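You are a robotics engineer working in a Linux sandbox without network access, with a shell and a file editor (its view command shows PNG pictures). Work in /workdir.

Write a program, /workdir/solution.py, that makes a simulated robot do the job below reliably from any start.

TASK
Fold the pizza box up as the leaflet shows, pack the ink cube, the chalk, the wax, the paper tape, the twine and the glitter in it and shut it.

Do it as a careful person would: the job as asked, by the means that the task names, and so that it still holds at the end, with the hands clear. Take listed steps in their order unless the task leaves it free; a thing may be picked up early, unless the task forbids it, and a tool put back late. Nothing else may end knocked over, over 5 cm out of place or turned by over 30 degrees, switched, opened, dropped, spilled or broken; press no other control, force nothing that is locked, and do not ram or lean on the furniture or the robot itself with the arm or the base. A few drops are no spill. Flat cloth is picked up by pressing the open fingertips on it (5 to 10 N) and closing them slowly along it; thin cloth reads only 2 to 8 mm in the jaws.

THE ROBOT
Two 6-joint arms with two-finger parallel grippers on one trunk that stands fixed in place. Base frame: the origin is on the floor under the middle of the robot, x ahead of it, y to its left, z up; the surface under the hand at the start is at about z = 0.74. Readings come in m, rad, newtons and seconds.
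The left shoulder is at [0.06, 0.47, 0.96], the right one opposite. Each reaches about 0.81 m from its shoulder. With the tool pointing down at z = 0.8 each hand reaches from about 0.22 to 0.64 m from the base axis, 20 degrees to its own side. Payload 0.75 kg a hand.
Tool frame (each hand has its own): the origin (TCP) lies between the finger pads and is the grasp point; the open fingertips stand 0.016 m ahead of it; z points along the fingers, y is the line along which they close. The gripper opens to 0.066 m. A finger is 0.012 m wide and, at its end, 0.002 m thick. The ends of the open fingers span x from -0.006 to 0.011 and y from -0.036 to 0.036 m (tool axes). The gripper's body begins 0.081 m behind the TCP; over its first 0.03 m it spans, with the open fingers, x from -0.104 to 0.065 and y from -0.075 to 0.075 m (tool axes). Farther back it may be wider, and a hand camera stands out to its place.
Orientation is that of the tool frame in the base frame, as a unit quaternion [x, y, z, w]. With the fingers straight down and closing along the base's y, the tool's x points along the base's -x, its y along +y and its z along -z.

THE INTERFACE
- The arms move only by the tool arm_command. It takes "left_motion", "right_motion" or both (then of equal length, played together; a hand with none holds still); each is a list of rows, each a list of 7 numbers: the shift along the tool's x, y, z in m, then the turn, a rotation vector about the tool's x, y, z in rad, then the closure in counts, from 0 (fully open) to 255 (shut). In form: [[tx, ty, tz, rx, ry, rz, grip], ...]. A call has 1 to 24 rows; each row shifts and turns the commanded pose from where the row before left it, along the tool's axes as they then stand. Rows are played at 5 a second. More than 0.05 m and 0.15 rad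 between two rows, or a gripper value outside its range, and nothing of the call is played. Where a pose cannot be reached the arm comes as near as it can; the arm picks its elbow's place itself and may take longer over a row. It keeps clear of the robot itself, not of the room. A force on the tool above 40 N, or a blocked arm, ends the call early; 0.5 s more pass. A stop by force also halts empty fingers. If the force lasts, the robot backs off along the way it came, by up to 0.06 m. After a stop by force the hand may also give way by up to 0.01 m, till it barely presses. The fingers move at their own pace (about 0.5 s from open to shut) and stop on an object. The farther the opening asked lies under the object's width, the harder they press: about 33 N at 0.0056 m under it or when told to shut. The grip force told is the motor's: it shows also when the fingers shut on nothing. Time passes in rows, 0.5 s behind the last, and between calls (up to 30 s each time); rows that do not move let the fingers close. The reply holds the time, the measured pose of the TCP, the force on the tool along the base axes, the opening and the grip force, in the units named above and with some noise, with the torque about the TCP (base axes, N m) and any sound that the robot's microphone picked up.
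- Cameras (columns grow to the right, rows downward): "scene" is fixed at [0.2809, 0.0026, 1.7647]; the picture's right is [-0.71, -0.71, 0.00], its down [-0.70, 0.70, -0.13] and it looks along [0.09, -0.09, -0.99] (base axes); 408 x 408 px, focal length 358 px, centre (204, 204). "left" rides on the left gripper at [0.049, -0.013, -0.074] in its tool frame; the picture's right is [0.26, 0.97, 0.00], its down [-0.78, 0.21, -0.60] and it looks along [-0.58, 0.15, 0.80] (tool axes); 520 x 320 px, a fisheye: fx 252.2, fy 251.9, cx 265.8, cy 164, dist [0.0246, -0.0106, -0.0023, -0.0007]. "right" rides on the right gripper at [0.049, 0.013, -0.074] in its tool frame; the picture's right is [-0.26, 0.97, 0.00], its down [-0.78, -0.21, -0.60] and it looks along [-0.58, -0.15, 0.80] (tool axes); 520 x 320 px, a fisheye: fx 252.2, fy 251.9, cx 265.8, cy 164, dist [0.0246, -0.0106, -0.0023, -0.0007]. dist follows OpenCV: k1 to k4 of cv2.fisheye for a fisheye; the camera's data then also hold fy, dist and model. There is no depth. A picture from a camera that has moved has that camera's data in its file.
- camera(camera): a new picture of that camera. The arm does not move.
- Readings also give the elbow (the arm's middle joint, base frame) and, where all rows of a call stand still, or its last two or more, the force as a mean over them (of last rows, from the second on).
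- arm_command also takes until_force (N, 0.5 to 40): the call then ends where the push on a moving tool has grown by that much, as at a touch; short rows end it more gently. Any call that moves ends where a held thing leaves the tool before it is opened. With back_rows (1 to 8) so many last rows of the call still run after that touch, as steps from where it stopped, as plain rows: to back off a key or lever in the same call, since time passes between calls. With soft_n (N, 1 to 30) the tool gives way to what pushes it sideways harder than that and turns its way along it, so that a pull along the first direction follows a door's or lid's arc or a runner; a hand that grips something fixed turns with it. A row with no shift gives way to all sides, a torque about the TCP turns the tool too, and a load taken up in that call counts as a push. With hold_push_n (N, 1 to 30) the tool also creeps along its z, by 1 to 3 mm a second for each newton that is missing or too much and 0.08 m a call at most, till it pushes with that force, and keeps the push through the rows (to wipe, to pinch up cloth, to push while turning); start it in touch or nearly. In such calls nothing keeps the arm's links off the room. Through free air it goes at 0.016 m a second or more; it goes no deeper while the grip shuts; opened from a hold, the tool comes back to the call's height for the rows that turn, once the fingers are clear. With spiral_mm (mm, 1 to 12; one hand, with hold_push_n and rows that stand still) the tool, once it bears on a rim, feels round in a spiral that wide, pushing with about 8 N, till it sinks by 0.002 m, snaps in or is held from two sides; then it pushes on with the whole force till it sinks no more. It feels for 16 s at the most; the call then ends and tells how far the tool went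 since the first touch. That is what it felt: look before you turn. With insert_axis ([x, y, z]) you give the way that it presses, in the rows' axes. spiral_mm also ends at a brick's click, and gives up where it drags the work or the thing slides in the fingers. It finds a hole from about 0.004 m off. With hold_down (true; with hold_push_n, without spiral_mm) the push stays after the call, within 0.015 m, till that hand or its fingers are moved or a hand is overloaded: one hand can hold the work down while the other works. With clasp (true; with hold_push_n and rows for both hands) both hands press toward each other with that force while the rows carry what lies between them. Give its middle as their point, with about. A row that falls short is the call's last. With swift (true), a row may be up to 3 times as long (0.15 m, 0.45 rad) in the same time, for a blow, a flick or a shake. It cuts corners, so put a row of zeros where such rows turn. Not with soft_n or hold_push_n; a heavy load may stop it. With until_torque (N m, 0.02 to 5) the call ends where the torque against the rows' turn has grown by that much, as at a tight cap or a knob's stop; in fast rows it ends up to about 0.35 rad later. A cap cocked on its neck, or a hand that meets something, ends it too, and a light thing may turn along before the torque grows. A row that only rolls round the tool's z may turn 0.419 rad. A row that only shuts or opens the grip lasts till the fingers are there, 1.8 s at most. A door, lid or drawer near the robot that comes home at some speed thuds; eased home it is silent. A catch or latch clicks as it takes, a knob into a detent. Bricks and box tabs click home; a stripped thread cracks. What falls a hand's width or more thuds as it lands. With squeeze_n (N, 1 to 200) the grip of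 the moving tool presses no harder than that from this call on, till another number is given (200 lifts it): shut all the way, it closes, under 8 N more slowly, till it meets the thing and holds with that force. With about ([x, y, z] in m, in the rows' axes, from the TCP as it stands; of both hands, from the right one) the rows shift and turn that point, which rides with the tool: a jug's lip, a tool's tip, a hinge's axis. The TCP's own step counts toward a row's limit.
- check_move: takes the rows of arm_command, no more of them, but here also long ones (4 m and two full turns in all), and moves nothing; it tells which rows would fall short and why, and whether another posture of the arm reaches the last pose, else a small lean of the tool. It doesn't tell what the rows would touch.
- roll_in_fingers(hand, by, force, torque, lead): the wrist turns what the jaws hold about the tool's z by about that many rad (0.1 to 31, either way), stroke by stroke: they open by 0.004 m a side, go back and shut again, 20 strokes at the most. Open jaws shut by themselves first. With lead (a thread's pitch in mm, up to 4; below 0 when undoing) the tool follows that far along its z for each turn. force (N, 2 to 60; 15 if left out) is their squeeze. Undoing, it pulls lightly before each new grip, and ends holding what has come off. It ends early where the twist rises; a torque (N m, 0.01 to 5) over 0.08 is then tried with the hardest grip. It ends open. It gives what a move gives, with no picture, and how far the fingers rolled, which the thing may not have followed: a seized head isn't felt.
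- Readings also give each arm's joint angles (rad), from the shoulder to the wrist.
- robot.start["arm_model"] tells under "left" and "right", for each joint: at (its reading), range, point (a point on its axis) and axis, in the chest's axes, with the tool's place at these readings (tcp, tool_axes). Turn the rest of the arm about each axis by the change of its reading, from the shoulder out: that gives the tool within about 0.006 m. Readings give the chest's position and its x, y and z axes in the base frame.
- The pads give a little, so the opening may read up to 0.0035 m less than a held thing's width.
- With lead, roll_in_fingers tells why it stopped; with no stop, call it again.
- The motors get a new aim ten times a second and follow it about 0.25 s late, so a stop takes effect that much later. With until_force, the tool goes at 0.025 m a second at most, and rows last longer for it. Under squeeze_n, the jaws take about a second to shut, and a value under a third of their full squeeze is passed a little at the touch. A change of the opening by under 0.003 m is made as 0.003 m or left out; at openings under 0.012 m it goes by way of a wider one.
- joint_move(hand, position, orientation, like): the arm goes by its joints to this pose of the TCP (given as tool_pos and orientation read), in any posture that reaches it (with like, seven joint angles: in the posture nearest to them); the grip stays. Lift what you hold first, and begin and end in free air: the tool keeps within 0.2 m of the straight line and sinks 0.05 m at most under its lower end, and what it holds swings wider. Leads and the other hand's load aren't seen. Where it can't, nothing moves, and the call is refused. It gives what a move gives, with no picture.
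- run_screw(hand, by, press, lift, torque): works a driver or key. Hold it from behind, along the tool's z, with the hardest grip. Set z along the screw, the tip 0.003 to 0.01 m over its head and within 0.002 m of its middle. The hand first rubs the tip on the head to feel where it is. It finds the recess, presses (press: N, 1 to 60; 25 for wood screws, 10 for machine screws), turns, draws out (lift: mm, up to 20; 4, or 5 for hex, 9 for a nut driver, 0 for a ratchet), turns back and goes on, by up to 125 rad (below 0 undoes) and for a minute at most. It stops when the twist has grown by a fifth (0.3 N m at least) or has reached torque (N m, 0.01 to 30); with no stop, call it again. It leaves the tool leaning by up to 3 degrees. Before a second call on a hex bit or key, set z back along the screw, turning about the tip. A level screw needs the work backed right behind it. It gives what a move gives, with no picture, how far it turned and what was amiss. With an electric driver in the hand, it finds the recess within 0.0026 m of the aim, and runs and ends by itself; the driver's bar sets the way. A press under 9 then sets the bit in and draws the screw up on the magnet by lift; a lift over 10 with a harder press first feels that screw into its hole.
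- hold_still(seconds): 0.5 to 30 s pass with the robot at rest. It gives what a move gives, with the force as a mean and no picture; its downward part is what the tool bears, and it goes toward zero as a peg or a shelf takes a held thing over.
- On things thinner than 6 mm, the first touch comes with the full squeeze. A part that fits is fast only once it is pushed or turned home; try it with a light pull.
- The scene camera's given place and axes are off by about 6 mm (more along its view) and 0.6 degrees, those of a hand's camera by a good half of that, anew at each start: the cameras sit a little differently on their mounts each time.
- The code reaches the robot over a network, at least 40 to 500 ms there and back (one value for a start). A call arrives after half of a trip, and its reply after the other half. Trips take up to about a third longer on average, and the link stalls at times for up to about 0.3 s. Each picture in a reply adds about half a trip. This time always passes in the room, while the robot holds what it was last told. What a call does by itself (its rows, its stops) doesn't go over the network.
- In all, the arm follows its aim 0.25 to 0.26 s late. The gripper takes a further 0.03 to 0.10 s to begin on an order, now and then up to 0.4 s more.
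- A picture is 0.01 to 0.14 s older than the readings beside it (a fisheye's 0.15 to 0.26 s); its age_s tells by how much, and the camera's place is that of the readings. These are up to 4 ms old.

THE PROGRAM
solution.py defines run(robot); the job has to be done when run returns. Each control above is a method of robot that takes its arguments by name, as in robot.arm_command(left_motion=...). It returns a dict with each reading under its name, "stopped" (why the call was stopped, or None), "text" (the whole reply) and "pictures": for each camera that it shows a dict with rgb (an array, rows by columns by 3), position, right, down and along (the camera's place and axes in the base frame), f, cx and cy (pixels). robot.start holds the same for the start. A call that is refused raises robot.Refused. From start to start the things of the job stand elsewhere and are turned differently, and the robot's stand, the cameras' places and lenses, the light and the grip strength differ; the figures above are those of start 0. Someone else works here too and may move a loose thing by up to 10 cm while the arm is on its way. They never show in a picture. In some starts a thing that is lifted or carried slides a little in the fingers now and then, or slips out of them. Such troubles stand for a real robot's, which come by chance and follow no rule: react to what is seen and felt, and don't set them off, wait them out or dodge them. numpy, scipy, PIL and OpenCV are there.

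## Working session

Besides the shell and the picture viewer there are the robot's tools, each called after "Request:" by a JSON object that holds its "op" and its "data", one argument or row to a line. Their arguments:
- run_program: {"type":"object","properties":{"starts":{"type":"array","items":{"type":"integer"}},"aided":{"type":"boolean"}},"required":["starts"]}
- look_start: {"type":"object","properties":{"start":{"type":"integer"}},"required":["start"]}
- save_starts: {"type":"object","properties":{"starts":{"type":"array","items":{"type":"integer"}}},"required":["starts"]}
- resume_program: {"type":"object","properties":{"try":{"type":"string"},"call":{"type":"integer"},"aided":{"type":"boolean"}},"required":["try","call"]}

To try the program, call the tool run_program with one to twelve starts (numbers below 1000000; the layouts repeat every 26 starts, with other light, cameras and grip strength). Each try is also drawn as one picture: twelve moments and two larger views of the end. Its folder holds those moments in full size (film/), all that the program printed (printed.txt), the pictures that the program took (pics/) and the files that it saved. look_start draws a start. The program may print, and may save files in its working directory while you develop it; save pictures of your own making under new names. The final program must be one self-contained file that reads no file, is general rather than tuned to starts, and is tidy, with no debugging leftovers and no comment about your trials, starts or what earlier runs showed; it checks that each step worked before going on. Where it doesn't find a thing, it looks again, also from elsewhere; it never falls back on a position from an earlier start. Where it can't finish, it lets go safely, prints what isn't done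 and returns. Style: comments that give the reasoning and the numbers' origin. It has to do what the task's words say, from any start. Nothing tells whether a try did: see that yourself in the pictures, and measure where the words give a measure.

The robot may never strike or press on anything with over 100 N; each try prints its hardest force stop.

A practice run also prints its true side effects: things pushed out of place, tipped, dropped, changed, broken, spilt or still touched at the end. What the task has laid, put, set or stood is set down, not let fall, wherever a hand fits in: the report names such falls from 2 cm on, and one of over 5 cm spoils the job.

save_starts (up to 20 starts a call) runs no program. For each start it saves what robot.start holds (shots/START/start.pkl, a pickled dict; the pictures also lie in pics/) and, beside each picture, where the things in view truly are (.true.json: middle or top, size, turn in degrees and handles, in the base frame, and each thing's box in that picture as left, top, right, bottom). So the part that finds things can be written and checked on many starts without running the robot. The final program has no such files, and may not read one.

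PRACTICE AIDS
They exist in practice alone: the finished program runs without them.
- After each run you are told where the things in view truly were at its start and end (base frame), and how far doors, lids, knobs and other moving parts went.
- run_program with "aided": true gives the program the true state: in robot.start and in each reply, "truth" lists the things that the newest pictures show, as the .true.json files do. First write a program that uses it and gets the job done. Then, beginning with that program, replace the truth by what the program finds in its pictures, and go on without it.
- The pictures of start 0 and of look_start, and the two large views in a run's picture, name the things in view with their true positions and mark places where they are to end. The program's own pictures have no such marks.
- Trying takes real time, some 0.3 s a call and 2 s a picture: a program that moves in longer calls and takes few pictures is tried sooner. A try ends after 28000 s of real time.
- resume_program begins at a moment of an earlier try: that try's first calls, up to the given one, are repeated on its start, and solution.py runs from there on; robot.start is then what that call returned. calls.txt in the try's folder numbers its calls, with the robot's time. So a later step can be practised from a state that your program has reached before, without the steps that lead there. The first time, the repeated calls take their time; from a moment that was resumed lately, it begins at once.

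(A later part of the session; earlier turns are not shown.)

```bash
cd /workdir; cat runs/005_start0/calls.txt; ls runs/005_start0/pics; grep -v "^\[{" runs/005_start0/printed.txt | cut -c1-400 | tail -45
cat > mont.py <<'E'
import sys,cv2,numpy as np
# usage: mont.py out scale cols rot files...
out,sc,cols,rot=sys.argv[1],float(sys.argv[2]),int(sys.argv[3]),int(sys.argv[4])
ims=[]
for f in sys.argv[5:]:
    im=cv2.imread(f)
    if rot and ('left' in f or 'right' in f): im=im[::-1,::-1]
    im=cv2.resize(im,None,fx=sc,fy=sc,interpolation=cv2.INTER_CUBIC if sc>1 else cv2.INTER_AREA)
    cv2.putText(im,f.split('/')[-1][:-4],(3,14),0,0.5,(0,0,255),1)
    ims.append(im)
H=max(i.shape[0] for i in ims);W=max(i.shape[1] for i in ims)
ims=[np.pad(i,((0,H-i.shape[0]),(0,W-i.shape[1]),(0,0))) for i in ims]
while len(ims)%cols: ims.append(ims[0]*0)
cv2.imwrite(out,np.vstack([np.hstack(ims[i:i+cols]) for i in range(0,len(ims),cols)]))
E
python3 mont.py v/m.png 1.5 2 1 $(ls runs/005_start0/pics/*right.png | sed -n 2,7p)
```

```text
1 1.6 s joint_move
2 3.3 s joint_move
3 3.5 s camera
4 3.9 s camera
5 4.4 s camera
6 4.8 s camera
7 5.3 s camera
8 5.8 s camera
9 8.5 s joint_move
10 8.6 s camera
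11 10.3 s joint_move
12 10.5 s camera
13 10.9 s camera
14 12.5 s arm_command
15 12.7 s camera
16 12.9 s check_move
000_left.json
000_left.png
000_right.json
000_right.png
000_scene.json
000_scene.png
003_scene.json
003_scene.png
005_right.json
005_right.png
007_right.json
007_right.png
009_right.json
009_right.png
011_right.json
011_right.png
013_right.json
013_right.png
015_right.json
015_right.png
018_right.json
018_right.png
020_right.json
020_right.png
022_right.json
022_right.png
dict_keys(['stopped', 'text', 'taken', 'truth', 'pictures']) taken
t: 10.3
left_tool_pos: [0.2996, 0.3504, 0.9951]
left_orientation: [0.0, 1.0, 0.004, -0.01]
left_wrist_force: [5.0, -2.6, 1.9]
left_torque: [0.12, 0.15, 0.0]
left_opening: 0.066
left_grasp_force: 0.1
left_joint angles: [0.464, -0.26, 0.0, 2.068, 0.0, 1.356, 0.464]
left_elbow: [0.042, 0.4792, 1.265]
right_tool_pos: [0.2581, -0.019, 0.8216]
right_orientation: [-0.002, 0.983, -0.017, -0.184]
right_wrist_force: [8.8, 14.6, -3.9]
right_torque: [-0.28, 0.09, 0.12]
right_opening: 0.066
right_grasp_force: 0.2
right_joint angles: [1.037, 0.798, 0.0, 1.182, 0.304, 1.396, 0.944]
right_elbow: [0.1899, -0.2491, 1.127]
chest position: [-0.0, 0.0, 0.96]
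chest axes: [[1.0, 0.0, 0.0], [0.0, 1.0, 0.0], [0.0, 0.0, 1.0]]
dict_keys(['stopped', 'text', 'taken', 'truth', 'pictures']) taken
refused it found no way there; nothing moved
dict_keys(['stopped', 'text', 'taken', 'truth', 'pictures']) taken
t: 12.5
left_tool_pos: [0.2993, 0.3503, 0.995]
left_orientation: [0.0, 1.0, 0.004, -0.01]
left_wrist_force: [4.6, -2.6, 0.6]
left_torque: [0.09, 0.08, 0.0]
left_opening: 0.066
left_grasp_force: 0.0
left_joint angles: [0.464, -0.26, 0.0, 2.068, 0.0, 1.354, 0.464]
left_elbow: [0.042, 0.4792, 1.265]
right_tool_pos: [0.2866, -0.0179, 0.897]
right_orientation: [0.002, 0.983, -0.017, -0.184]
right_wrist_force: [-1.9, -2.1, -4.7]
right_torque: [0.26, -0.05, -0.04]
right_opening: 0.0
right_grasp_force: 25.8
right_joint angles: [0.993, 0.771, 0.0, 0.969, 0.291, 1.635, 0.981]
right_elbow: [0.1978, -0.2589, 1.1341]
right joints allow a turn about the tool's z of: [1.92, -4.014]
chest position: [-0.0, 0.0, 0.96]
chest axes: [[1.0, 0.0, 0.0], [0.0, 1.0, 0.0], [0.0, 0.0, 1.0]] dict_keys(['stopped', 'text', 't', 'left_tool_pos', 'left_orientation', 'left_wrist_force', 'left_torque', 'left_opening', 'left_grasp_force', 'left_joint angles', 'left_elbow', 'right_tool_pos', 'right_orientation', 'right_wrist_force', 'right_torque', 'right_opening', 'right_grasp_force', 'right_joint angles', 'right_elbow', "right 
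dict_keys(['stopped', 'text', 'taken', 'truth', 'pictures']) taken
{'stopped': None, 'text': "right hand would fall short: row 2 (row 2: the arm would meet the robot's body; short by 0.032 m and 0.0 rad; no clear posture reaches the last pose from here)", 'right hand would fall short': "row 2 (row 2: the arm would meet the robot's body; short by 0.032 m and 0.0 rad; no clear posture reaches the last pose from here)", 'truth': [{'name': 'pizza box', 'centre': [0.3
```

View /workdir/v/m.png

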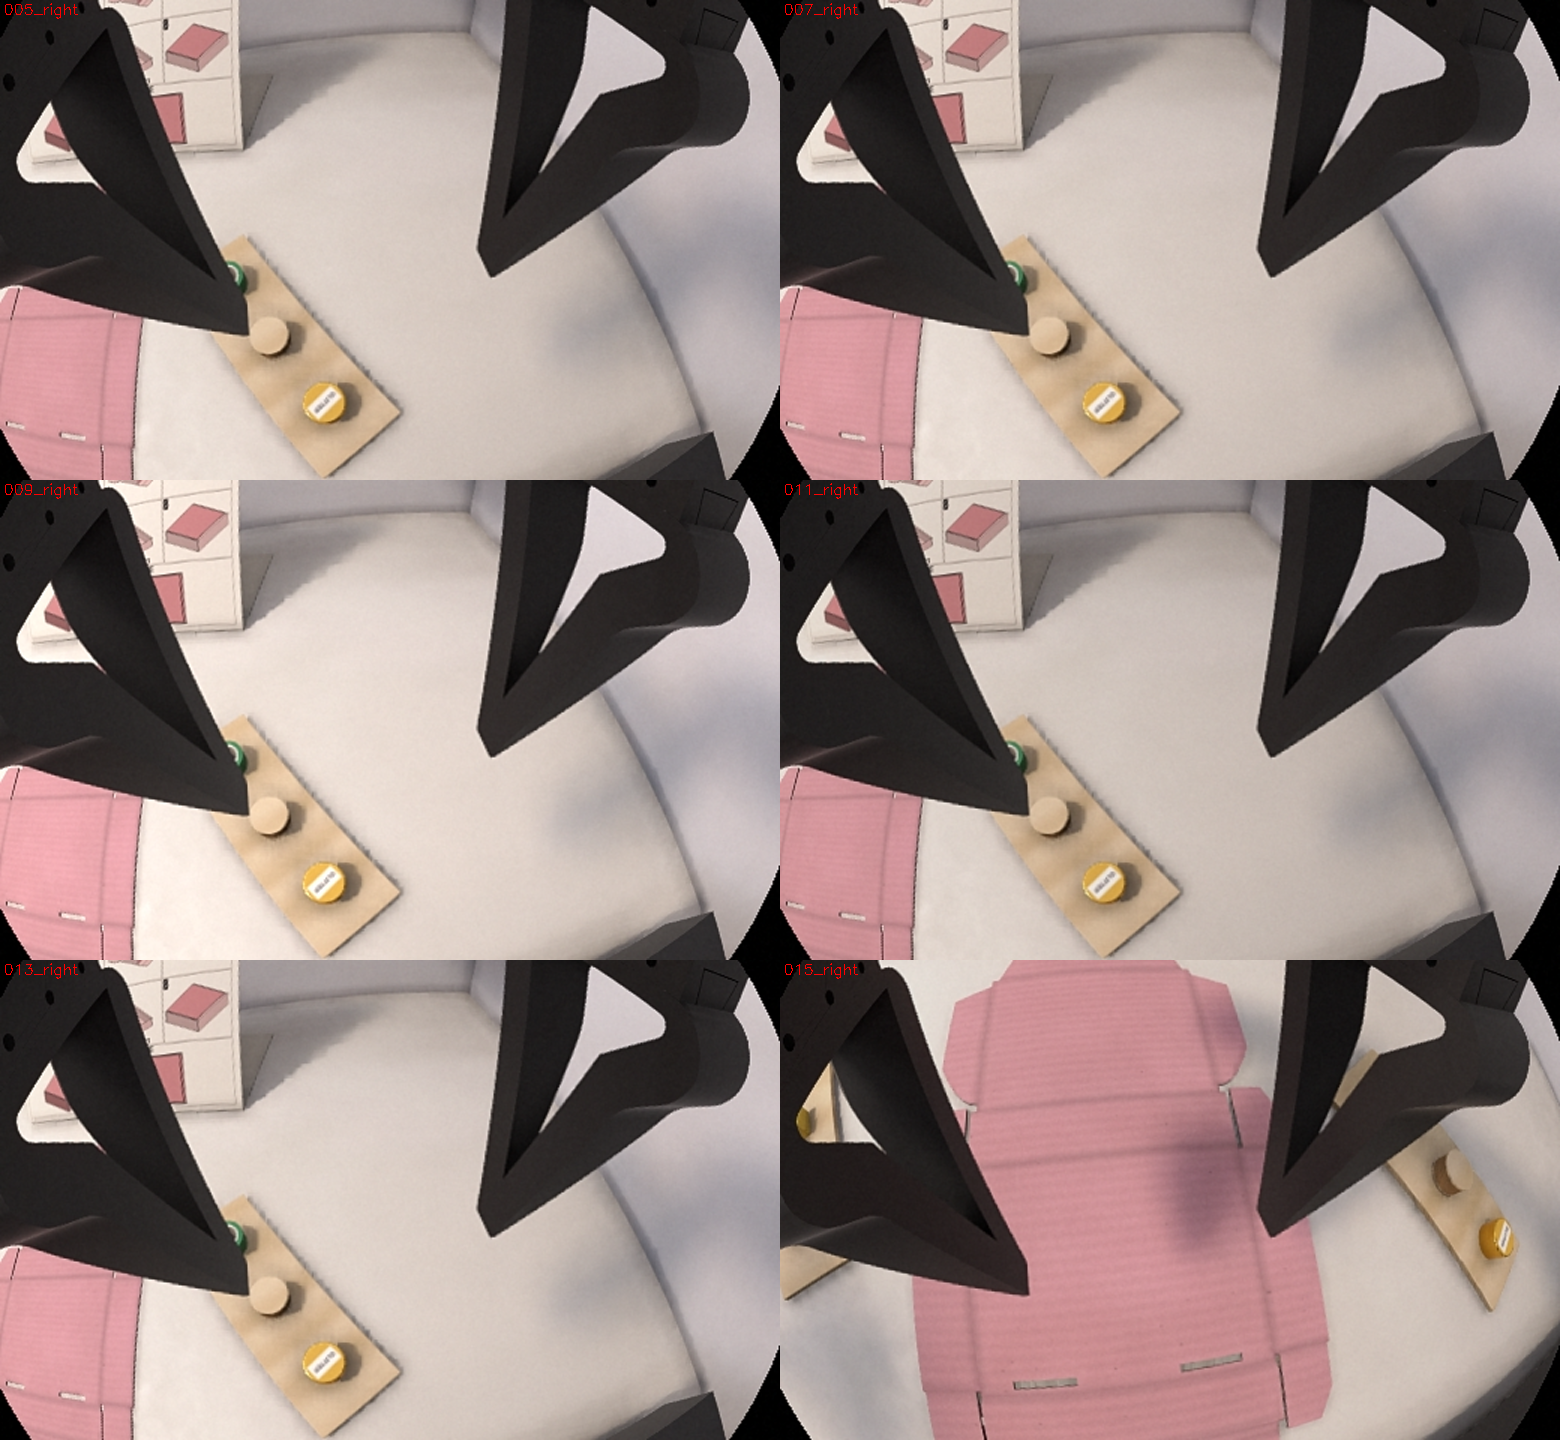

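View /workdir/runs/005_start0/film.png

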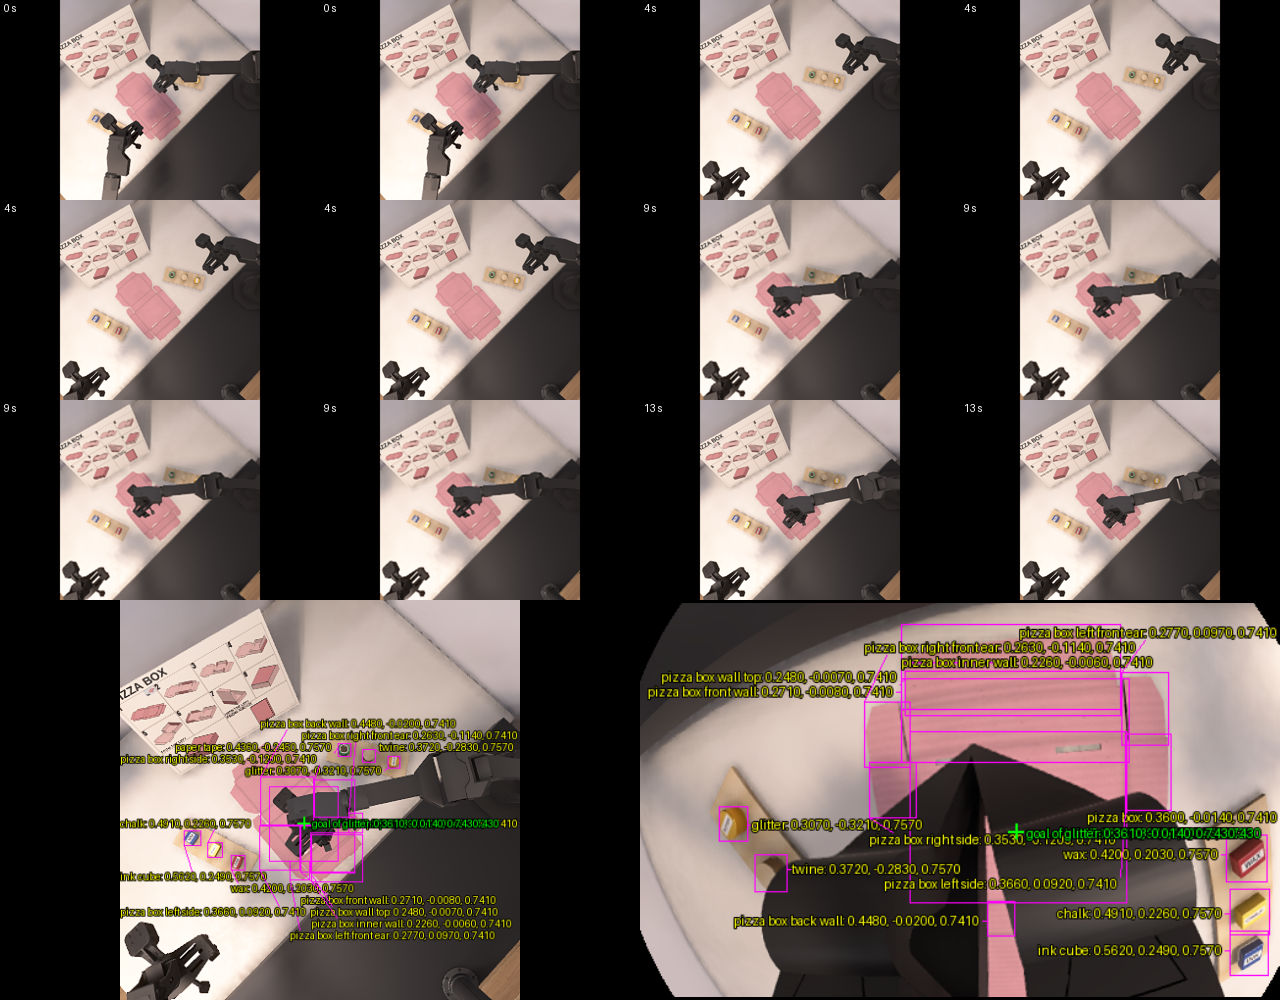

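```bash
cd /workdir; cat > kin.py <<'E'
import numpy as np, pickle
from scipy.spatial.transform import Rotation as Rot
def rv(v): 
    th=np.linalg.norm(v)
    if th<1e-12: return np.eye(3)
    k=v/th;K=np.array([[0,-k[2],k[1]],[k[2],0,-k[0]],[-k[1],k[0],0]])
    return np.eye(3)+np.sin(th)*K+(1-np.cos(th))*K@K
DOWN=np.array([[-1,0,0],[0,1,0],[0,0,-1.]])
def R_of(yaw=0,pitch=0,roll=0):
    return Rot.from_euler('ZYX',[yaw,pitch,roll],degrees=True).as_matrix()@DOWN
class Kin:
    def __init__(s,m,chest=(0,0,0.96)):
        ix=[0,1,3,4,5,6]
        s.at=np.array(m['at'])[ix];s.rng=np.array(m['range'])[ix]
        s.pt=np.array(m['point'])[ix]+chest;s.ax=np.array(m['axis'])[ix];s.ax/=np.linalg.norm(s.ax,axis=1)[:,None]
        s.tcp=np.array(m['tcp'])+chest;s.R=Rot.from_matrix(np.array(m['tool_axes']).T).as_matrix()
    def fk(s,q,full=False):
        R=np.eye(3);t=np.zeros(3);P=[];A=[]
        for i in range(6):
            P.append(R@s.pt[i]+t);A.append(R@s.ax[i])
            r=rv(s.ax[i]*(q[i]-s.at[i]))
            t=t+R@(s.pt[i]-r@s.pt[i]);R=R@r
        p=R@s.tcp+t
        if full:
            P=np.array(P);A=np.array(A)
            return p,R@s.R,np.vstack([np.cross(A,p-P).T,A.T]),P
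        return p,R@s.R
    def ik(s,p,R,q0=None,n=60):
        q=np.array(s.at if q0 is None else q0,float)
        for i in range(n):
            a,B,J,_=s.fk(q,True)
            e=np.r_[p-a,0.2*Rot.from_matrix(R@B.T).as_rotvec()]
            if np.linalg.norm(e)<1e-5: break
            J=J*np.array([1,1,1,.2,.2,.2])[:,None]
            dq=J.T@np.linalg.solve(J@J.T+1e-5*np.eye(6),e)
            m=np.abs(dq).max()
            q=np.clip(q+dq*min(1,0.4/m),s.rng[:,0],s.rng[:,1])
        return q,np.linalg.norm(e)
d=pickle.load(open('/workdir/shots/0/start.pkl','rb'))
K={h:Kin(d['arm_model'][h]) for h in ('left','right')}
if __name__=='__main__':
    np.set_printoptions(precision=4,suppress=True,linewidth=200)
    k=K['right']
    print(k.fk(np.array([1.037, 0.798, 1.182, 0.304, 1.396, 0.944])))
    print(k.fk(np.zeros(6),True))
    for nm,R in [('down',R_of()),('lean30 (tip away from shoulder)',R_of(55,-30)),('lean45',R_of(55,-45))]:
        print(nm)
        for x in np.arange(0.7,0.14,-0.05):
            print('%.2f'%x,''.join('#' if k.ik(np.array([x,y,0.755]),R)[1]<1e-3 else '.' for y in np.arange(0.3,-0.5,-0.025)))
        print('     ',''.join('|' if abs(y*10-round(y*10))<1e-3 else ' ' for y in np.arange(0.3,-0.5,-0.025))[0:],'y .3 -> -.5')
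E
python3 kin.py
```

```text
(array([ 0.2581, -0.0192,  0.8214]), array([[-0.9321, -0.0098, -0.362 ],
       [ 0.0029,  0.9994, -0.0345],
       [ 0.3622, -0.0333, -0.9315]]))
(array([ 0.1195, -0.47  ,  1.7597]), array([[ 1.    , -0.0008, -0.0008],
       [ 0.0008,  1.    ,  0.    ],
       [ 0.0008, -0.    ,  1.    ]]), array([[-0.    ,  0.7997,  0.4997, -0.0001,  0.1997, -0.    ],
       [ 0.0595,  0.    ,  0.    , -0.0001,  0.    , -0.0002],
       [ 0.    , -0.0595,  0.0001, -0.    ,  0.0002, -0.    ],
       [ 0.    , -0.0001, -0.0001,  0.    , -0.0001,  0.    ],
       [ 0.    ,  1.    ,  1.    , -0.0001,  1.    , -0.    ],
       [ 1.    ,  0.    ,  0.    ,  1.    , -0.    ,  1.    ]]), array([[ 0.06  , -0.47  ,  0.9119],
       [ 0.06  , -0.47  ,  0.96  ],
       [ 0.1196, -0.47  ,  1.26  ],
       [ 0.1196, -0.47  ,  1.46  ],
       [ 0.1196, -0.47  ,  1.56  ],
       [ 0.1196, -0.47  ,  1.6647]]))
down
0.70 ................................
0.65 ...........................#####
0.60 .....................###########
0.55 ..................##############
0.50 ...............#################
0.45 .............###################
0.40 ............####################
0.35 ..........######################
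0.30 .........#######################
0.25 .........#######################
0.20 ........########################
0.15 ........########################
      |   |   |   |   |   |   |   |    y .3 -> -.5
lean30 (tip away from shoulder)
0.70 ........................########
0.65 ..................##############
0.60 ..............##################
0.55 ............####################
0.50 ..........######################
0.45 ........########################
0.40 .......#########################
0.35 ......##########################
0.30 ......##########################
0.25 .....#####################......
0.20 .....#######################....
0.15 ....######################......
      |   |   |   |   |   |   |   |    y .3 -> -.5
lean45
0.70 ....................############
0.65 ...............#################
0.60 ............####################
0.55 ..........######################
0.50 ........########################
0.45 .......#########################
0.40 ......##########################
0.35 .....####################...####
0.30 ....#######################.....
0.25 ....#########################...
0.20 ....#############..###########..
0.15 ...###############...####...###.
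      |   |   |   |   |   |   |   |    y .3 -> -.5
```

```bash
cd /workdir; python3 - <<'E'
from kin import *
for h,p,R in [('right',[0.60,-0.05,0.92],R_of(0,-45)),('right',[0.64,-0.15,0.95],R_of(0,-45)),('left',[0.64,0.1,0.95],R_of(0,-45)),('left',[0.64,0.02,0.95],R_of(-10,-45)),('left',[0.62,0.08,0.86],R_of(0,-45)),('right',[0.62,-0.1,0.86],R_of(0,-45))]:
    print(K[h].ik(np.array(p),R))
E
cat > solution.py <<'E'
import numpy as np, pickle, os
from scipy.spatial.transform import Rotation as Rot
def R_of(yaw=0,pitch=0,roll=0):
    D=np.array([[-1,0,0],[0,1,0],[0,0,-1.]])
    return Rot.from_euler('ZYX',[yaw,pitch,roll],degrees=True).as_matrix()@D
def run(robot):
    def jm(h,p,R):
        try:
            r=robot.joint_move(hand=h,position=list(map(float,p)),orientation=list(map(float,Rot.from_matrix(R).as_quat())))
        except robot.Refused as e: print('refused',p,e)
    def cam(c):
        r=robot.camera(camera=c); return r
    jm('left',[0.3,0.35,1.0],R_of(0))
    for p,R in [([0.58,-0.08,0.92],R_of(15,-40)),([0.66,-0.15,0.97],R_of(10,-40)),([0.66,-0.05,0.97],R_of(25,-45)),([0.62,-0.1,0.87],R_of(10,-40))]:
        jm('right',p,R); cam('right')
    jm('right',[0.3,-0.35,1.0],R_of(0))
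    for p,R in [([0.66,0.08,0.97],R_of(-15,-45)),([0.62,0.06,0.88],R_of(-15,-45))]:
        jm('left',p,R); cam('left')
    # look at the right gripper from the left one
    jm('left',[0.35,0.15,0.95],R_of(-90,-50))
    jm('right',[0.35,-0.05,0.90],R_of(0,0)); cam('left')
    jm('right',[0.35,-0.05,0.90],R_of(90,0)); cam('left')
    robot.arm_command(right_motion=[[0,0,0,0,0,0,255]]*4); cam('left')
    jm('right',[0.35,-0.05,0.90],R_of(0,0)); cam('left')
    jm('right',[0.35,-0.05,0.90],R_of(-90,0)); cam('left')
E
```

```text
(array([ 0.81129459,  0.96027903,  0.68354017, -0.65266408,  1.00411827,
        1.02919995]), np.float64(7.954083098709771e-08))
(array([ 0.63009376,  0.74459341,  0.99013551, -0.60271688,  0.82479347,
        0.91265168]), np.float64(1.3867904411882827e-06))
(array([ 0.70046038,  0.9147024 ,  0.67116751, -0.57713725,  0.98760605,
        0.88133574]), np.float64(2.3646115534501187e-07))
(array([ 0.76740247,  1.0339271 ,  0.43491   , -0.4567191 ,  1.01705282,
        0.68955372]), np.float64(0.024088808916678122))
(array([ 0.7497329 ,  0.97928982,  0.84950482, -0.71694346,  0.82240078,
        1.11709486]), np.float64(3.8129470571002745e-07))
(array([ 0.72363096,  0.91499465,  0.976073  , -0.747212  ,  0.75924303,
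        1.14973455]), np.float64(6.510399888956692e-08))
```

Request:
{"op": "run_program", "data": {
  "starts": [0]
}}

```text
start 0: the program ran to its end; ended at 28 s after 25 calls; force stops 0; side effects: none; picture: runs/006_start0/film.png
truly, at the start (base frame, m): pizza box middle [0.36, -0.014, 0.741], turned -94.0 degrees; ink cube middle [0.562, 0.249, 0.757], turned 103.0 degrees; pizza box inside top [0.361, -0.014, 0.743], turned -94.0 degrees; chalk middle [0.491, 0.226, 0.757], turned 108.0 degrees; wax middle [0.42, 0.203, 0.757], turned 113.0 degrees; paper tape middle [0.436, -0.245, 0.757], turned 116.0 degrees; twine middle [0.372, -0.283, 0.757], turned 121.0 degrees; glitter middle [0.307, -0.321, 0.757], turned 126.0 degrees; pizza box right side middle [0.353, -0.12, 0.741], turned to 0.0 degrees (shut 90.0, open 0.0); pizza box right back ear middle [0.441, -0.125, 0.741], turned to 0.0 degrees (shut 90.0, open 0.0); second narrow board middle [0.372, -0.283, 0.744], turned 121.0 degrees; pizza box right front ear middle [0.263, -0.114, 0.741], turned to 0.0 degrees (shut 90.0, open 0.0); pizza box right lid wing middle [0.528, -0.121, 0.741], turned to 0.0 degrees (shut 90.0, open 0.0); pizza box back wall middle [0.448, -0.02, 0.741], turned to -0.0 degrees (shut 90.0, open 0.0); pizza box left side middle [0.366, 0.092, 0.741], turned to 0.0 degrees (shut 90.0, open 0.0); pizza box left front ear middle [0.277, 0.097, 0.741], turned to 0.0 degrees (shut 90.0, open 0.0)
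truly, at the end (base frame, m): pizza box middle [0.36, -0.014, 0.741], turned -94.0 degrees; ink cube middle [0.562, 0.249, 0.757], turned 103.0 degrees; pizza box inside top [0.361, -0.014, 0.743], turned -94.0 degrees; chalk middle [0.491, 0.226, 0.757], turned 108.0 degrees; wax middle [0.42, 0.203, 0.757], turned 113.0 degrees; paper tape middle [0.436, -0.245, 0.757], turned 116.0 degrees; twine middle [0.372, -0.283, 0.757], turned 121.0 degrees; glitter middle [0.307, -0.321, 0.757], turned 126.0 degrees; pizza box right side middle [0.353, -0.12, 0.741], turned to 0.0 degrees (shut 90.0, open 0.0); pizza box front wall middle [0.271, -0.008, 0.741], turned to -0.0 degrees (shut 90.0, open 0.0); pizza box back wall middle [0.448, -0.02, 0.741], turned to -0.0 degrees (shut 90.0, open 0.0); pizza box right front ear middle [0.263, -0.114, 0.741], turned to 0.0 degrees (shut 90.0, open 0.0); pizza box wall top middle [0.248, -0.007, 0.741], turned to -0.0 degrees (shut 90.0, open 0.0); pizza box right back ear middle [0.441, -0.125, 0.741], turned to 0.0 degrees (shut 90.0, open 0.0); pizza box inner wall middle [0.226, -0.006, 0.741], turned to 0.0 degrees (shut 90.0, open 0.0); pizza box left side middle [0.366, 0.092, 0.741], turned to 0.0 degrees (shut 90.0, open 0.0)
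truly, parts that move: pizza box right side turns from 90 (shut) to 0 (open) degrees: 0 at the start, 0 to 0 on the way, 0 at the end; pizza box right back ear turns from 90 (shut) to 0 (open) degrees: 0 at the start, 0 to 0 on the way, 0 at the end; pizza box right front ear turns from 90 (shut) to 0 (open) degrees: 0 at the start, 0 to 0 on the way, 0 at the end; pizza box right lid wing turns from 90 (shut) to 0 (open) degrees: 0 at the start, 0 to 0 on the way, 0 at the end; pizza box back wall turns from 90 (shut) to 0 (open) degrees: -0 at the start, -0 to -0 on the way, -0 at the end; pizza box left side turns from 90 (shut) to 0 (open) degrees: 0 at the start, 0 to 0 on the way, 0 at the end; pizza box left front ear turns from 90 (shut) to 0 (open) degrees: 0 at the start, 0 to 0 on the way, 0 at the end; pizza box front wall turns from 90 (shut) to 0 (open) degrees: -0 at the start, -0 to -0 on the way, -0 at the end
refused [0.66, -0.05, 0.97] it found no way there; nothing moved
```

```bash
cd /workdir; ls runs/006_start0/pics/*.png; python3 mont.py v/m.png 1.7 2 1 $(ls runs/006_start0/pics/*.png | sed -n '4,5p;7,9p');  python3 mont.py v/m2.png 1.5 2 1 $(ls runs/006_start0/pics/*.png | sed -n '10,14p')
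```

```text
runs/006_start0/pics/000_left.png
runs/006_start0/pics/000_right.png
runs/006_start0/pics/000_scene.png
runs/006_start0/pics/003_right.png
runs/006_start0/pics/005_right.png
runs/006_start0/pics/008_right.png
runs/006_start0/pics/010_right.png
runs/006_start0/pics/014_left.png
runs/006_start0/pics/016_left.png
runs/006_start0/pics/020_left.png
runs/006_start0/pics/022_left.png
runs/006_start0/pics/024_left.png
runs/006_start0/pics/027_left.png
runs/006_start0/pics/029_left.png
```

View /workdir/v/m.png

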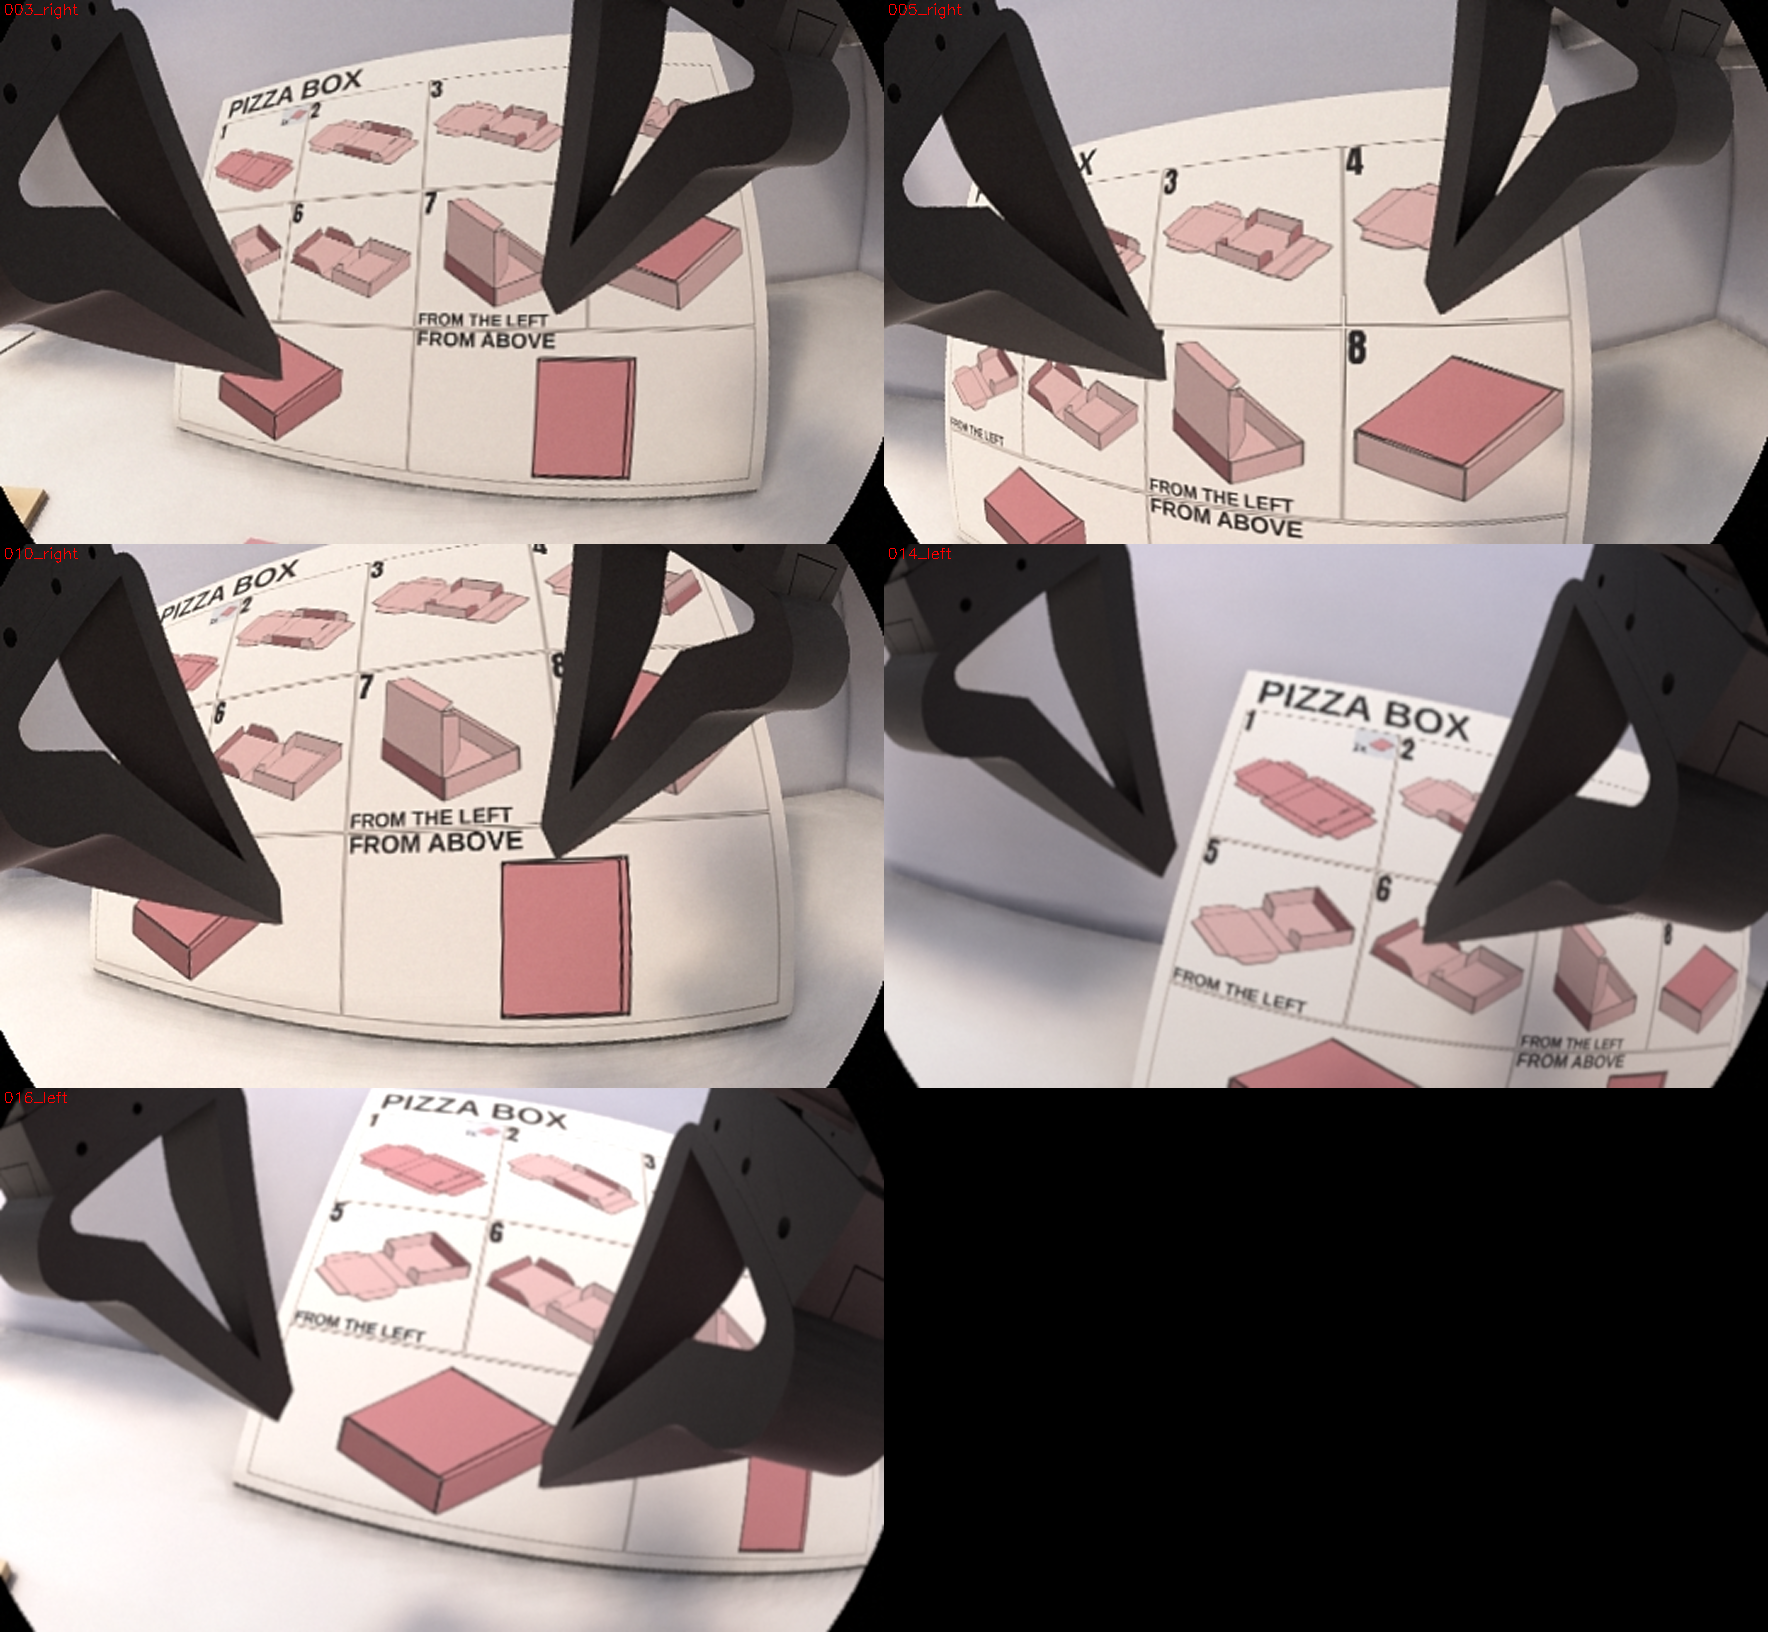

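View /workdir/v/m2.png

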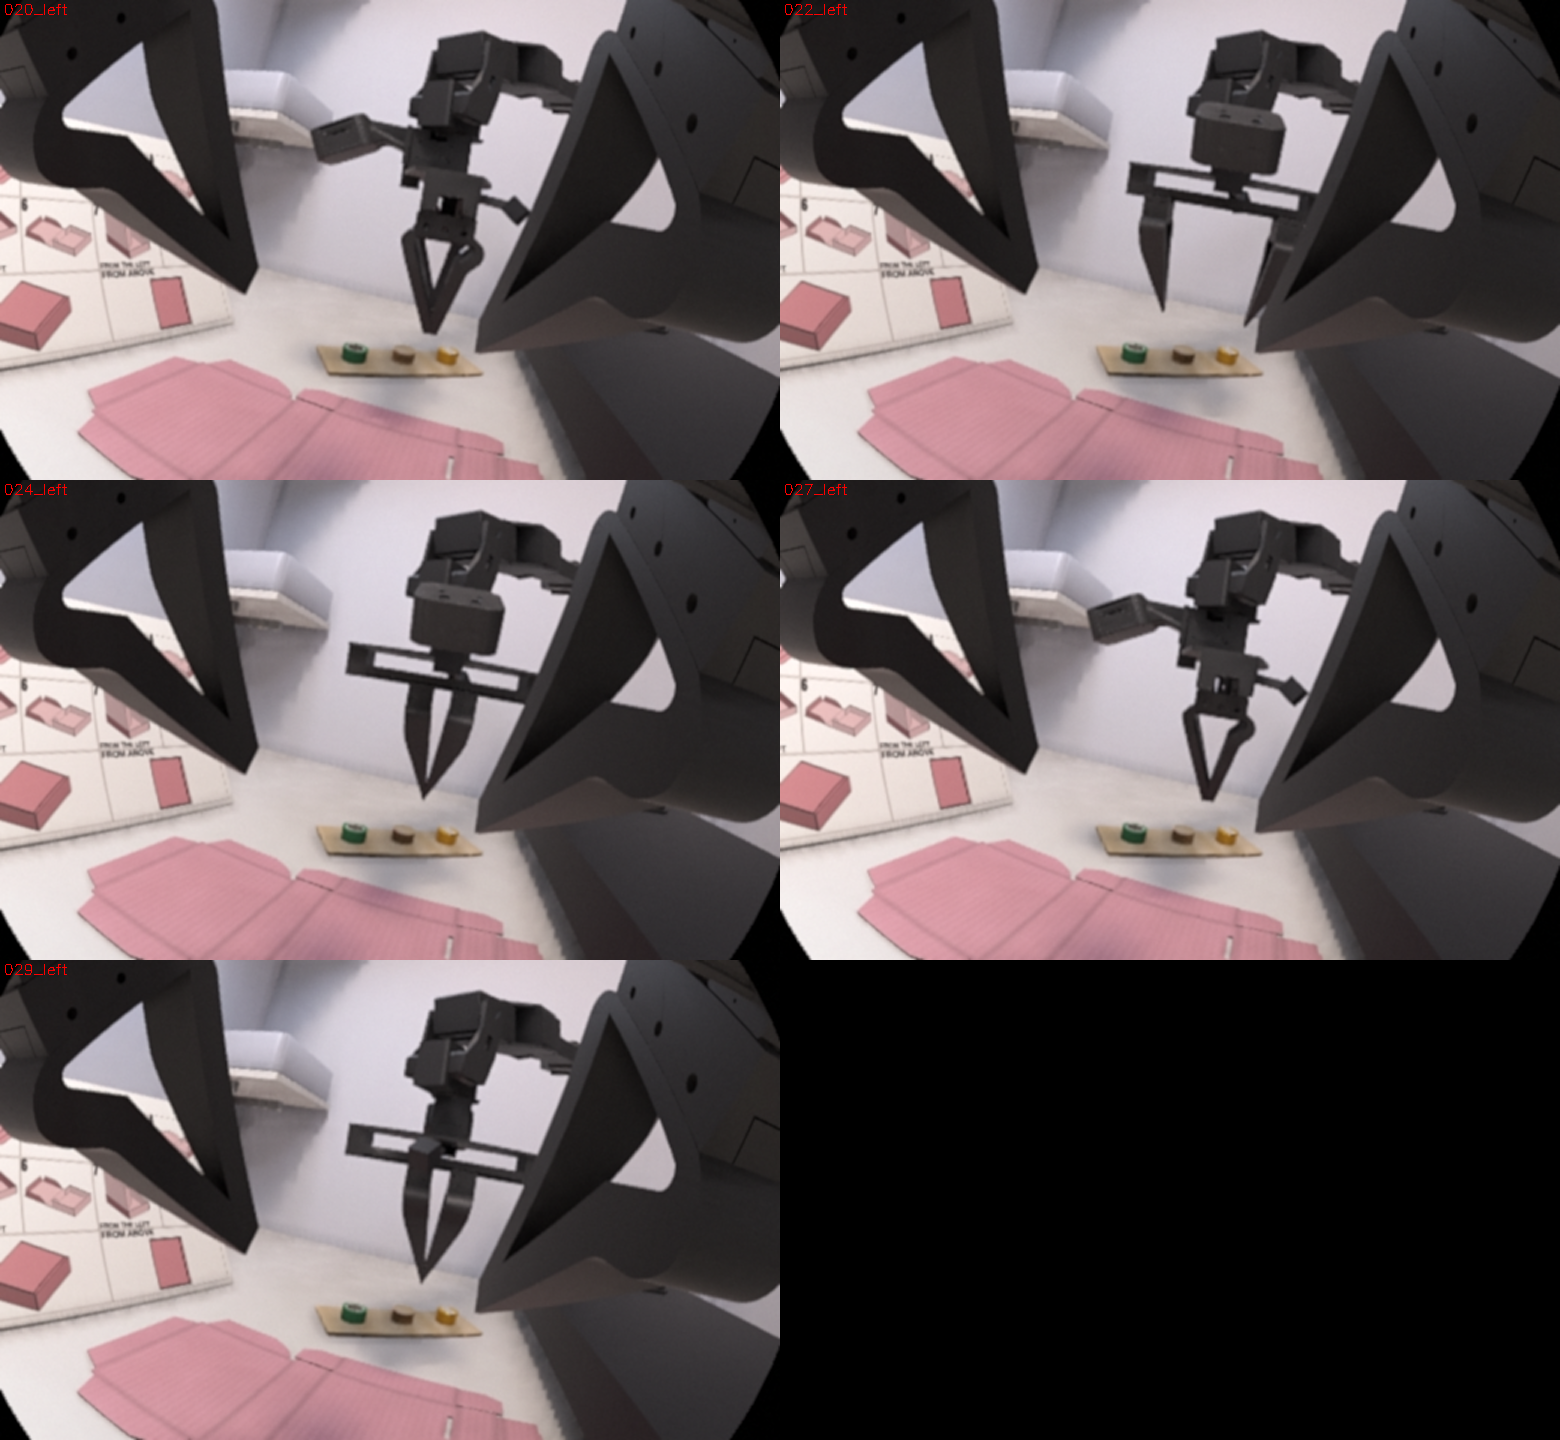

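```bash
cd /workdir; cat > lib0.py <<'E'
import numpy as np, pickle, os, sys
from scipy.spatial.transform import Rotation as Rot
sys.path.insert(0,'/workdir')
from kin import Kin, rv, DOWN, R_of
def Rz(a): return rv(np.array([0,0,np.radians(a)]))
def tool(az,lean,roll):
    """fingers lean `lean` deg from straight down with the tip toward azimuth az; roll about the tool z"""
    return Rot.from_euler('ZYZ',[az,-lean,roll],degrees=True).as_matrix()@DOWN
E
cat > solution.py <<'E'
import sys; sys.path.insert(0,'/workdir')
from lib0 import *
def run(robot):
    rng=np.random.default_rng(1)
    log=[]
    S=robot.start
    K={h:Kin(S['arm_model'][h]) for h in('left','right')}
    cmd={}
    def jm(h,p,R):
        r=robot.joint_move(hand=h,position=list(map(float,p)),orientation=list(map(float,Rot.from_matrix(R).as_quat())))
        cmd[h]=(np.array(p,float),R); log.append(('jm',h,cmd[h],r))
    def go(h,p,R,v=0.03,hold=0,tag='go'):
        p0,R0=cmd[h]; w=Rot.from_matrix(R0.T@R).as_rotvec()
        n=int(max(1,np.ceil(np.linalg.norm(p-p0)/v),np.ceil(np.linalg.norm(w)/0.12)))
        rows=[]
        for i in range(n):
            Ri=R0@rv(w*i/n); rows.append([*map(float,Ri.T@(p-p0)/n),*map(float,w/n),0])
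        rows+=[[0]*7]*hold
        for i in range(0,len(rows),24): r=robot.arm_command(**{h+'_motion':rows[i:i+24]})
        cmd[h]=(np.array(p,float),R); log.append((tag,h,cmd[h],r))
        if r['stopped']: print(r['stopped'])
    box=[t for t in S['truth'] if t['name']=='pizza box'][0]
    for h,sg in(('left',1),('right',-1)):
        jm(h,[0.3,sg*0.38,0.98],R_of())
    log.append(('scene',None,None,robot.camera(camera='scene')))
    for h,sg in(('left',1),('right',-1)):
        n=0
        while n<16:
            p=np.array([box['centre'][0]+rng.uniform(-0.08,0.15),box['centre'][1]+sg*rng.uniform(-0.06,0.16),rng.uniform(0.81,0.88)])
            az=-sg*rng.uniform(20,100)
            R=tool(az,rng.uniform(5,50),rng.choice([0,90,-90])*1.0+rng.uniform(-20,20))
            q,e=K[h].ik(p,R)
            if e>1e-4 or q[2]<0.5 or abs(q[5])>2.6 or abs(q[3])>1.3 or q[4]<0.4: continue
            n+=1
            go(h,p,R)
            go(h,p,R,hold=1,tag='hold')
            log.append(('cam',h,cmd[h],robot.camera(camera=h)))
            if n<=6:
              d=rng.normal(size=3);d/=np.linalg.norm(d)
              for k in (1,2,3,4,5,4,3,2,1,0):
                go(h,p+d*0.002*k,R,tag='small')
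        go(h,np.array([0.3,sg*0.38,0.98]),R_of())
    pickle.dump((S,log),open('log.pkl','wb'))
E
```

```text
(no output)
```

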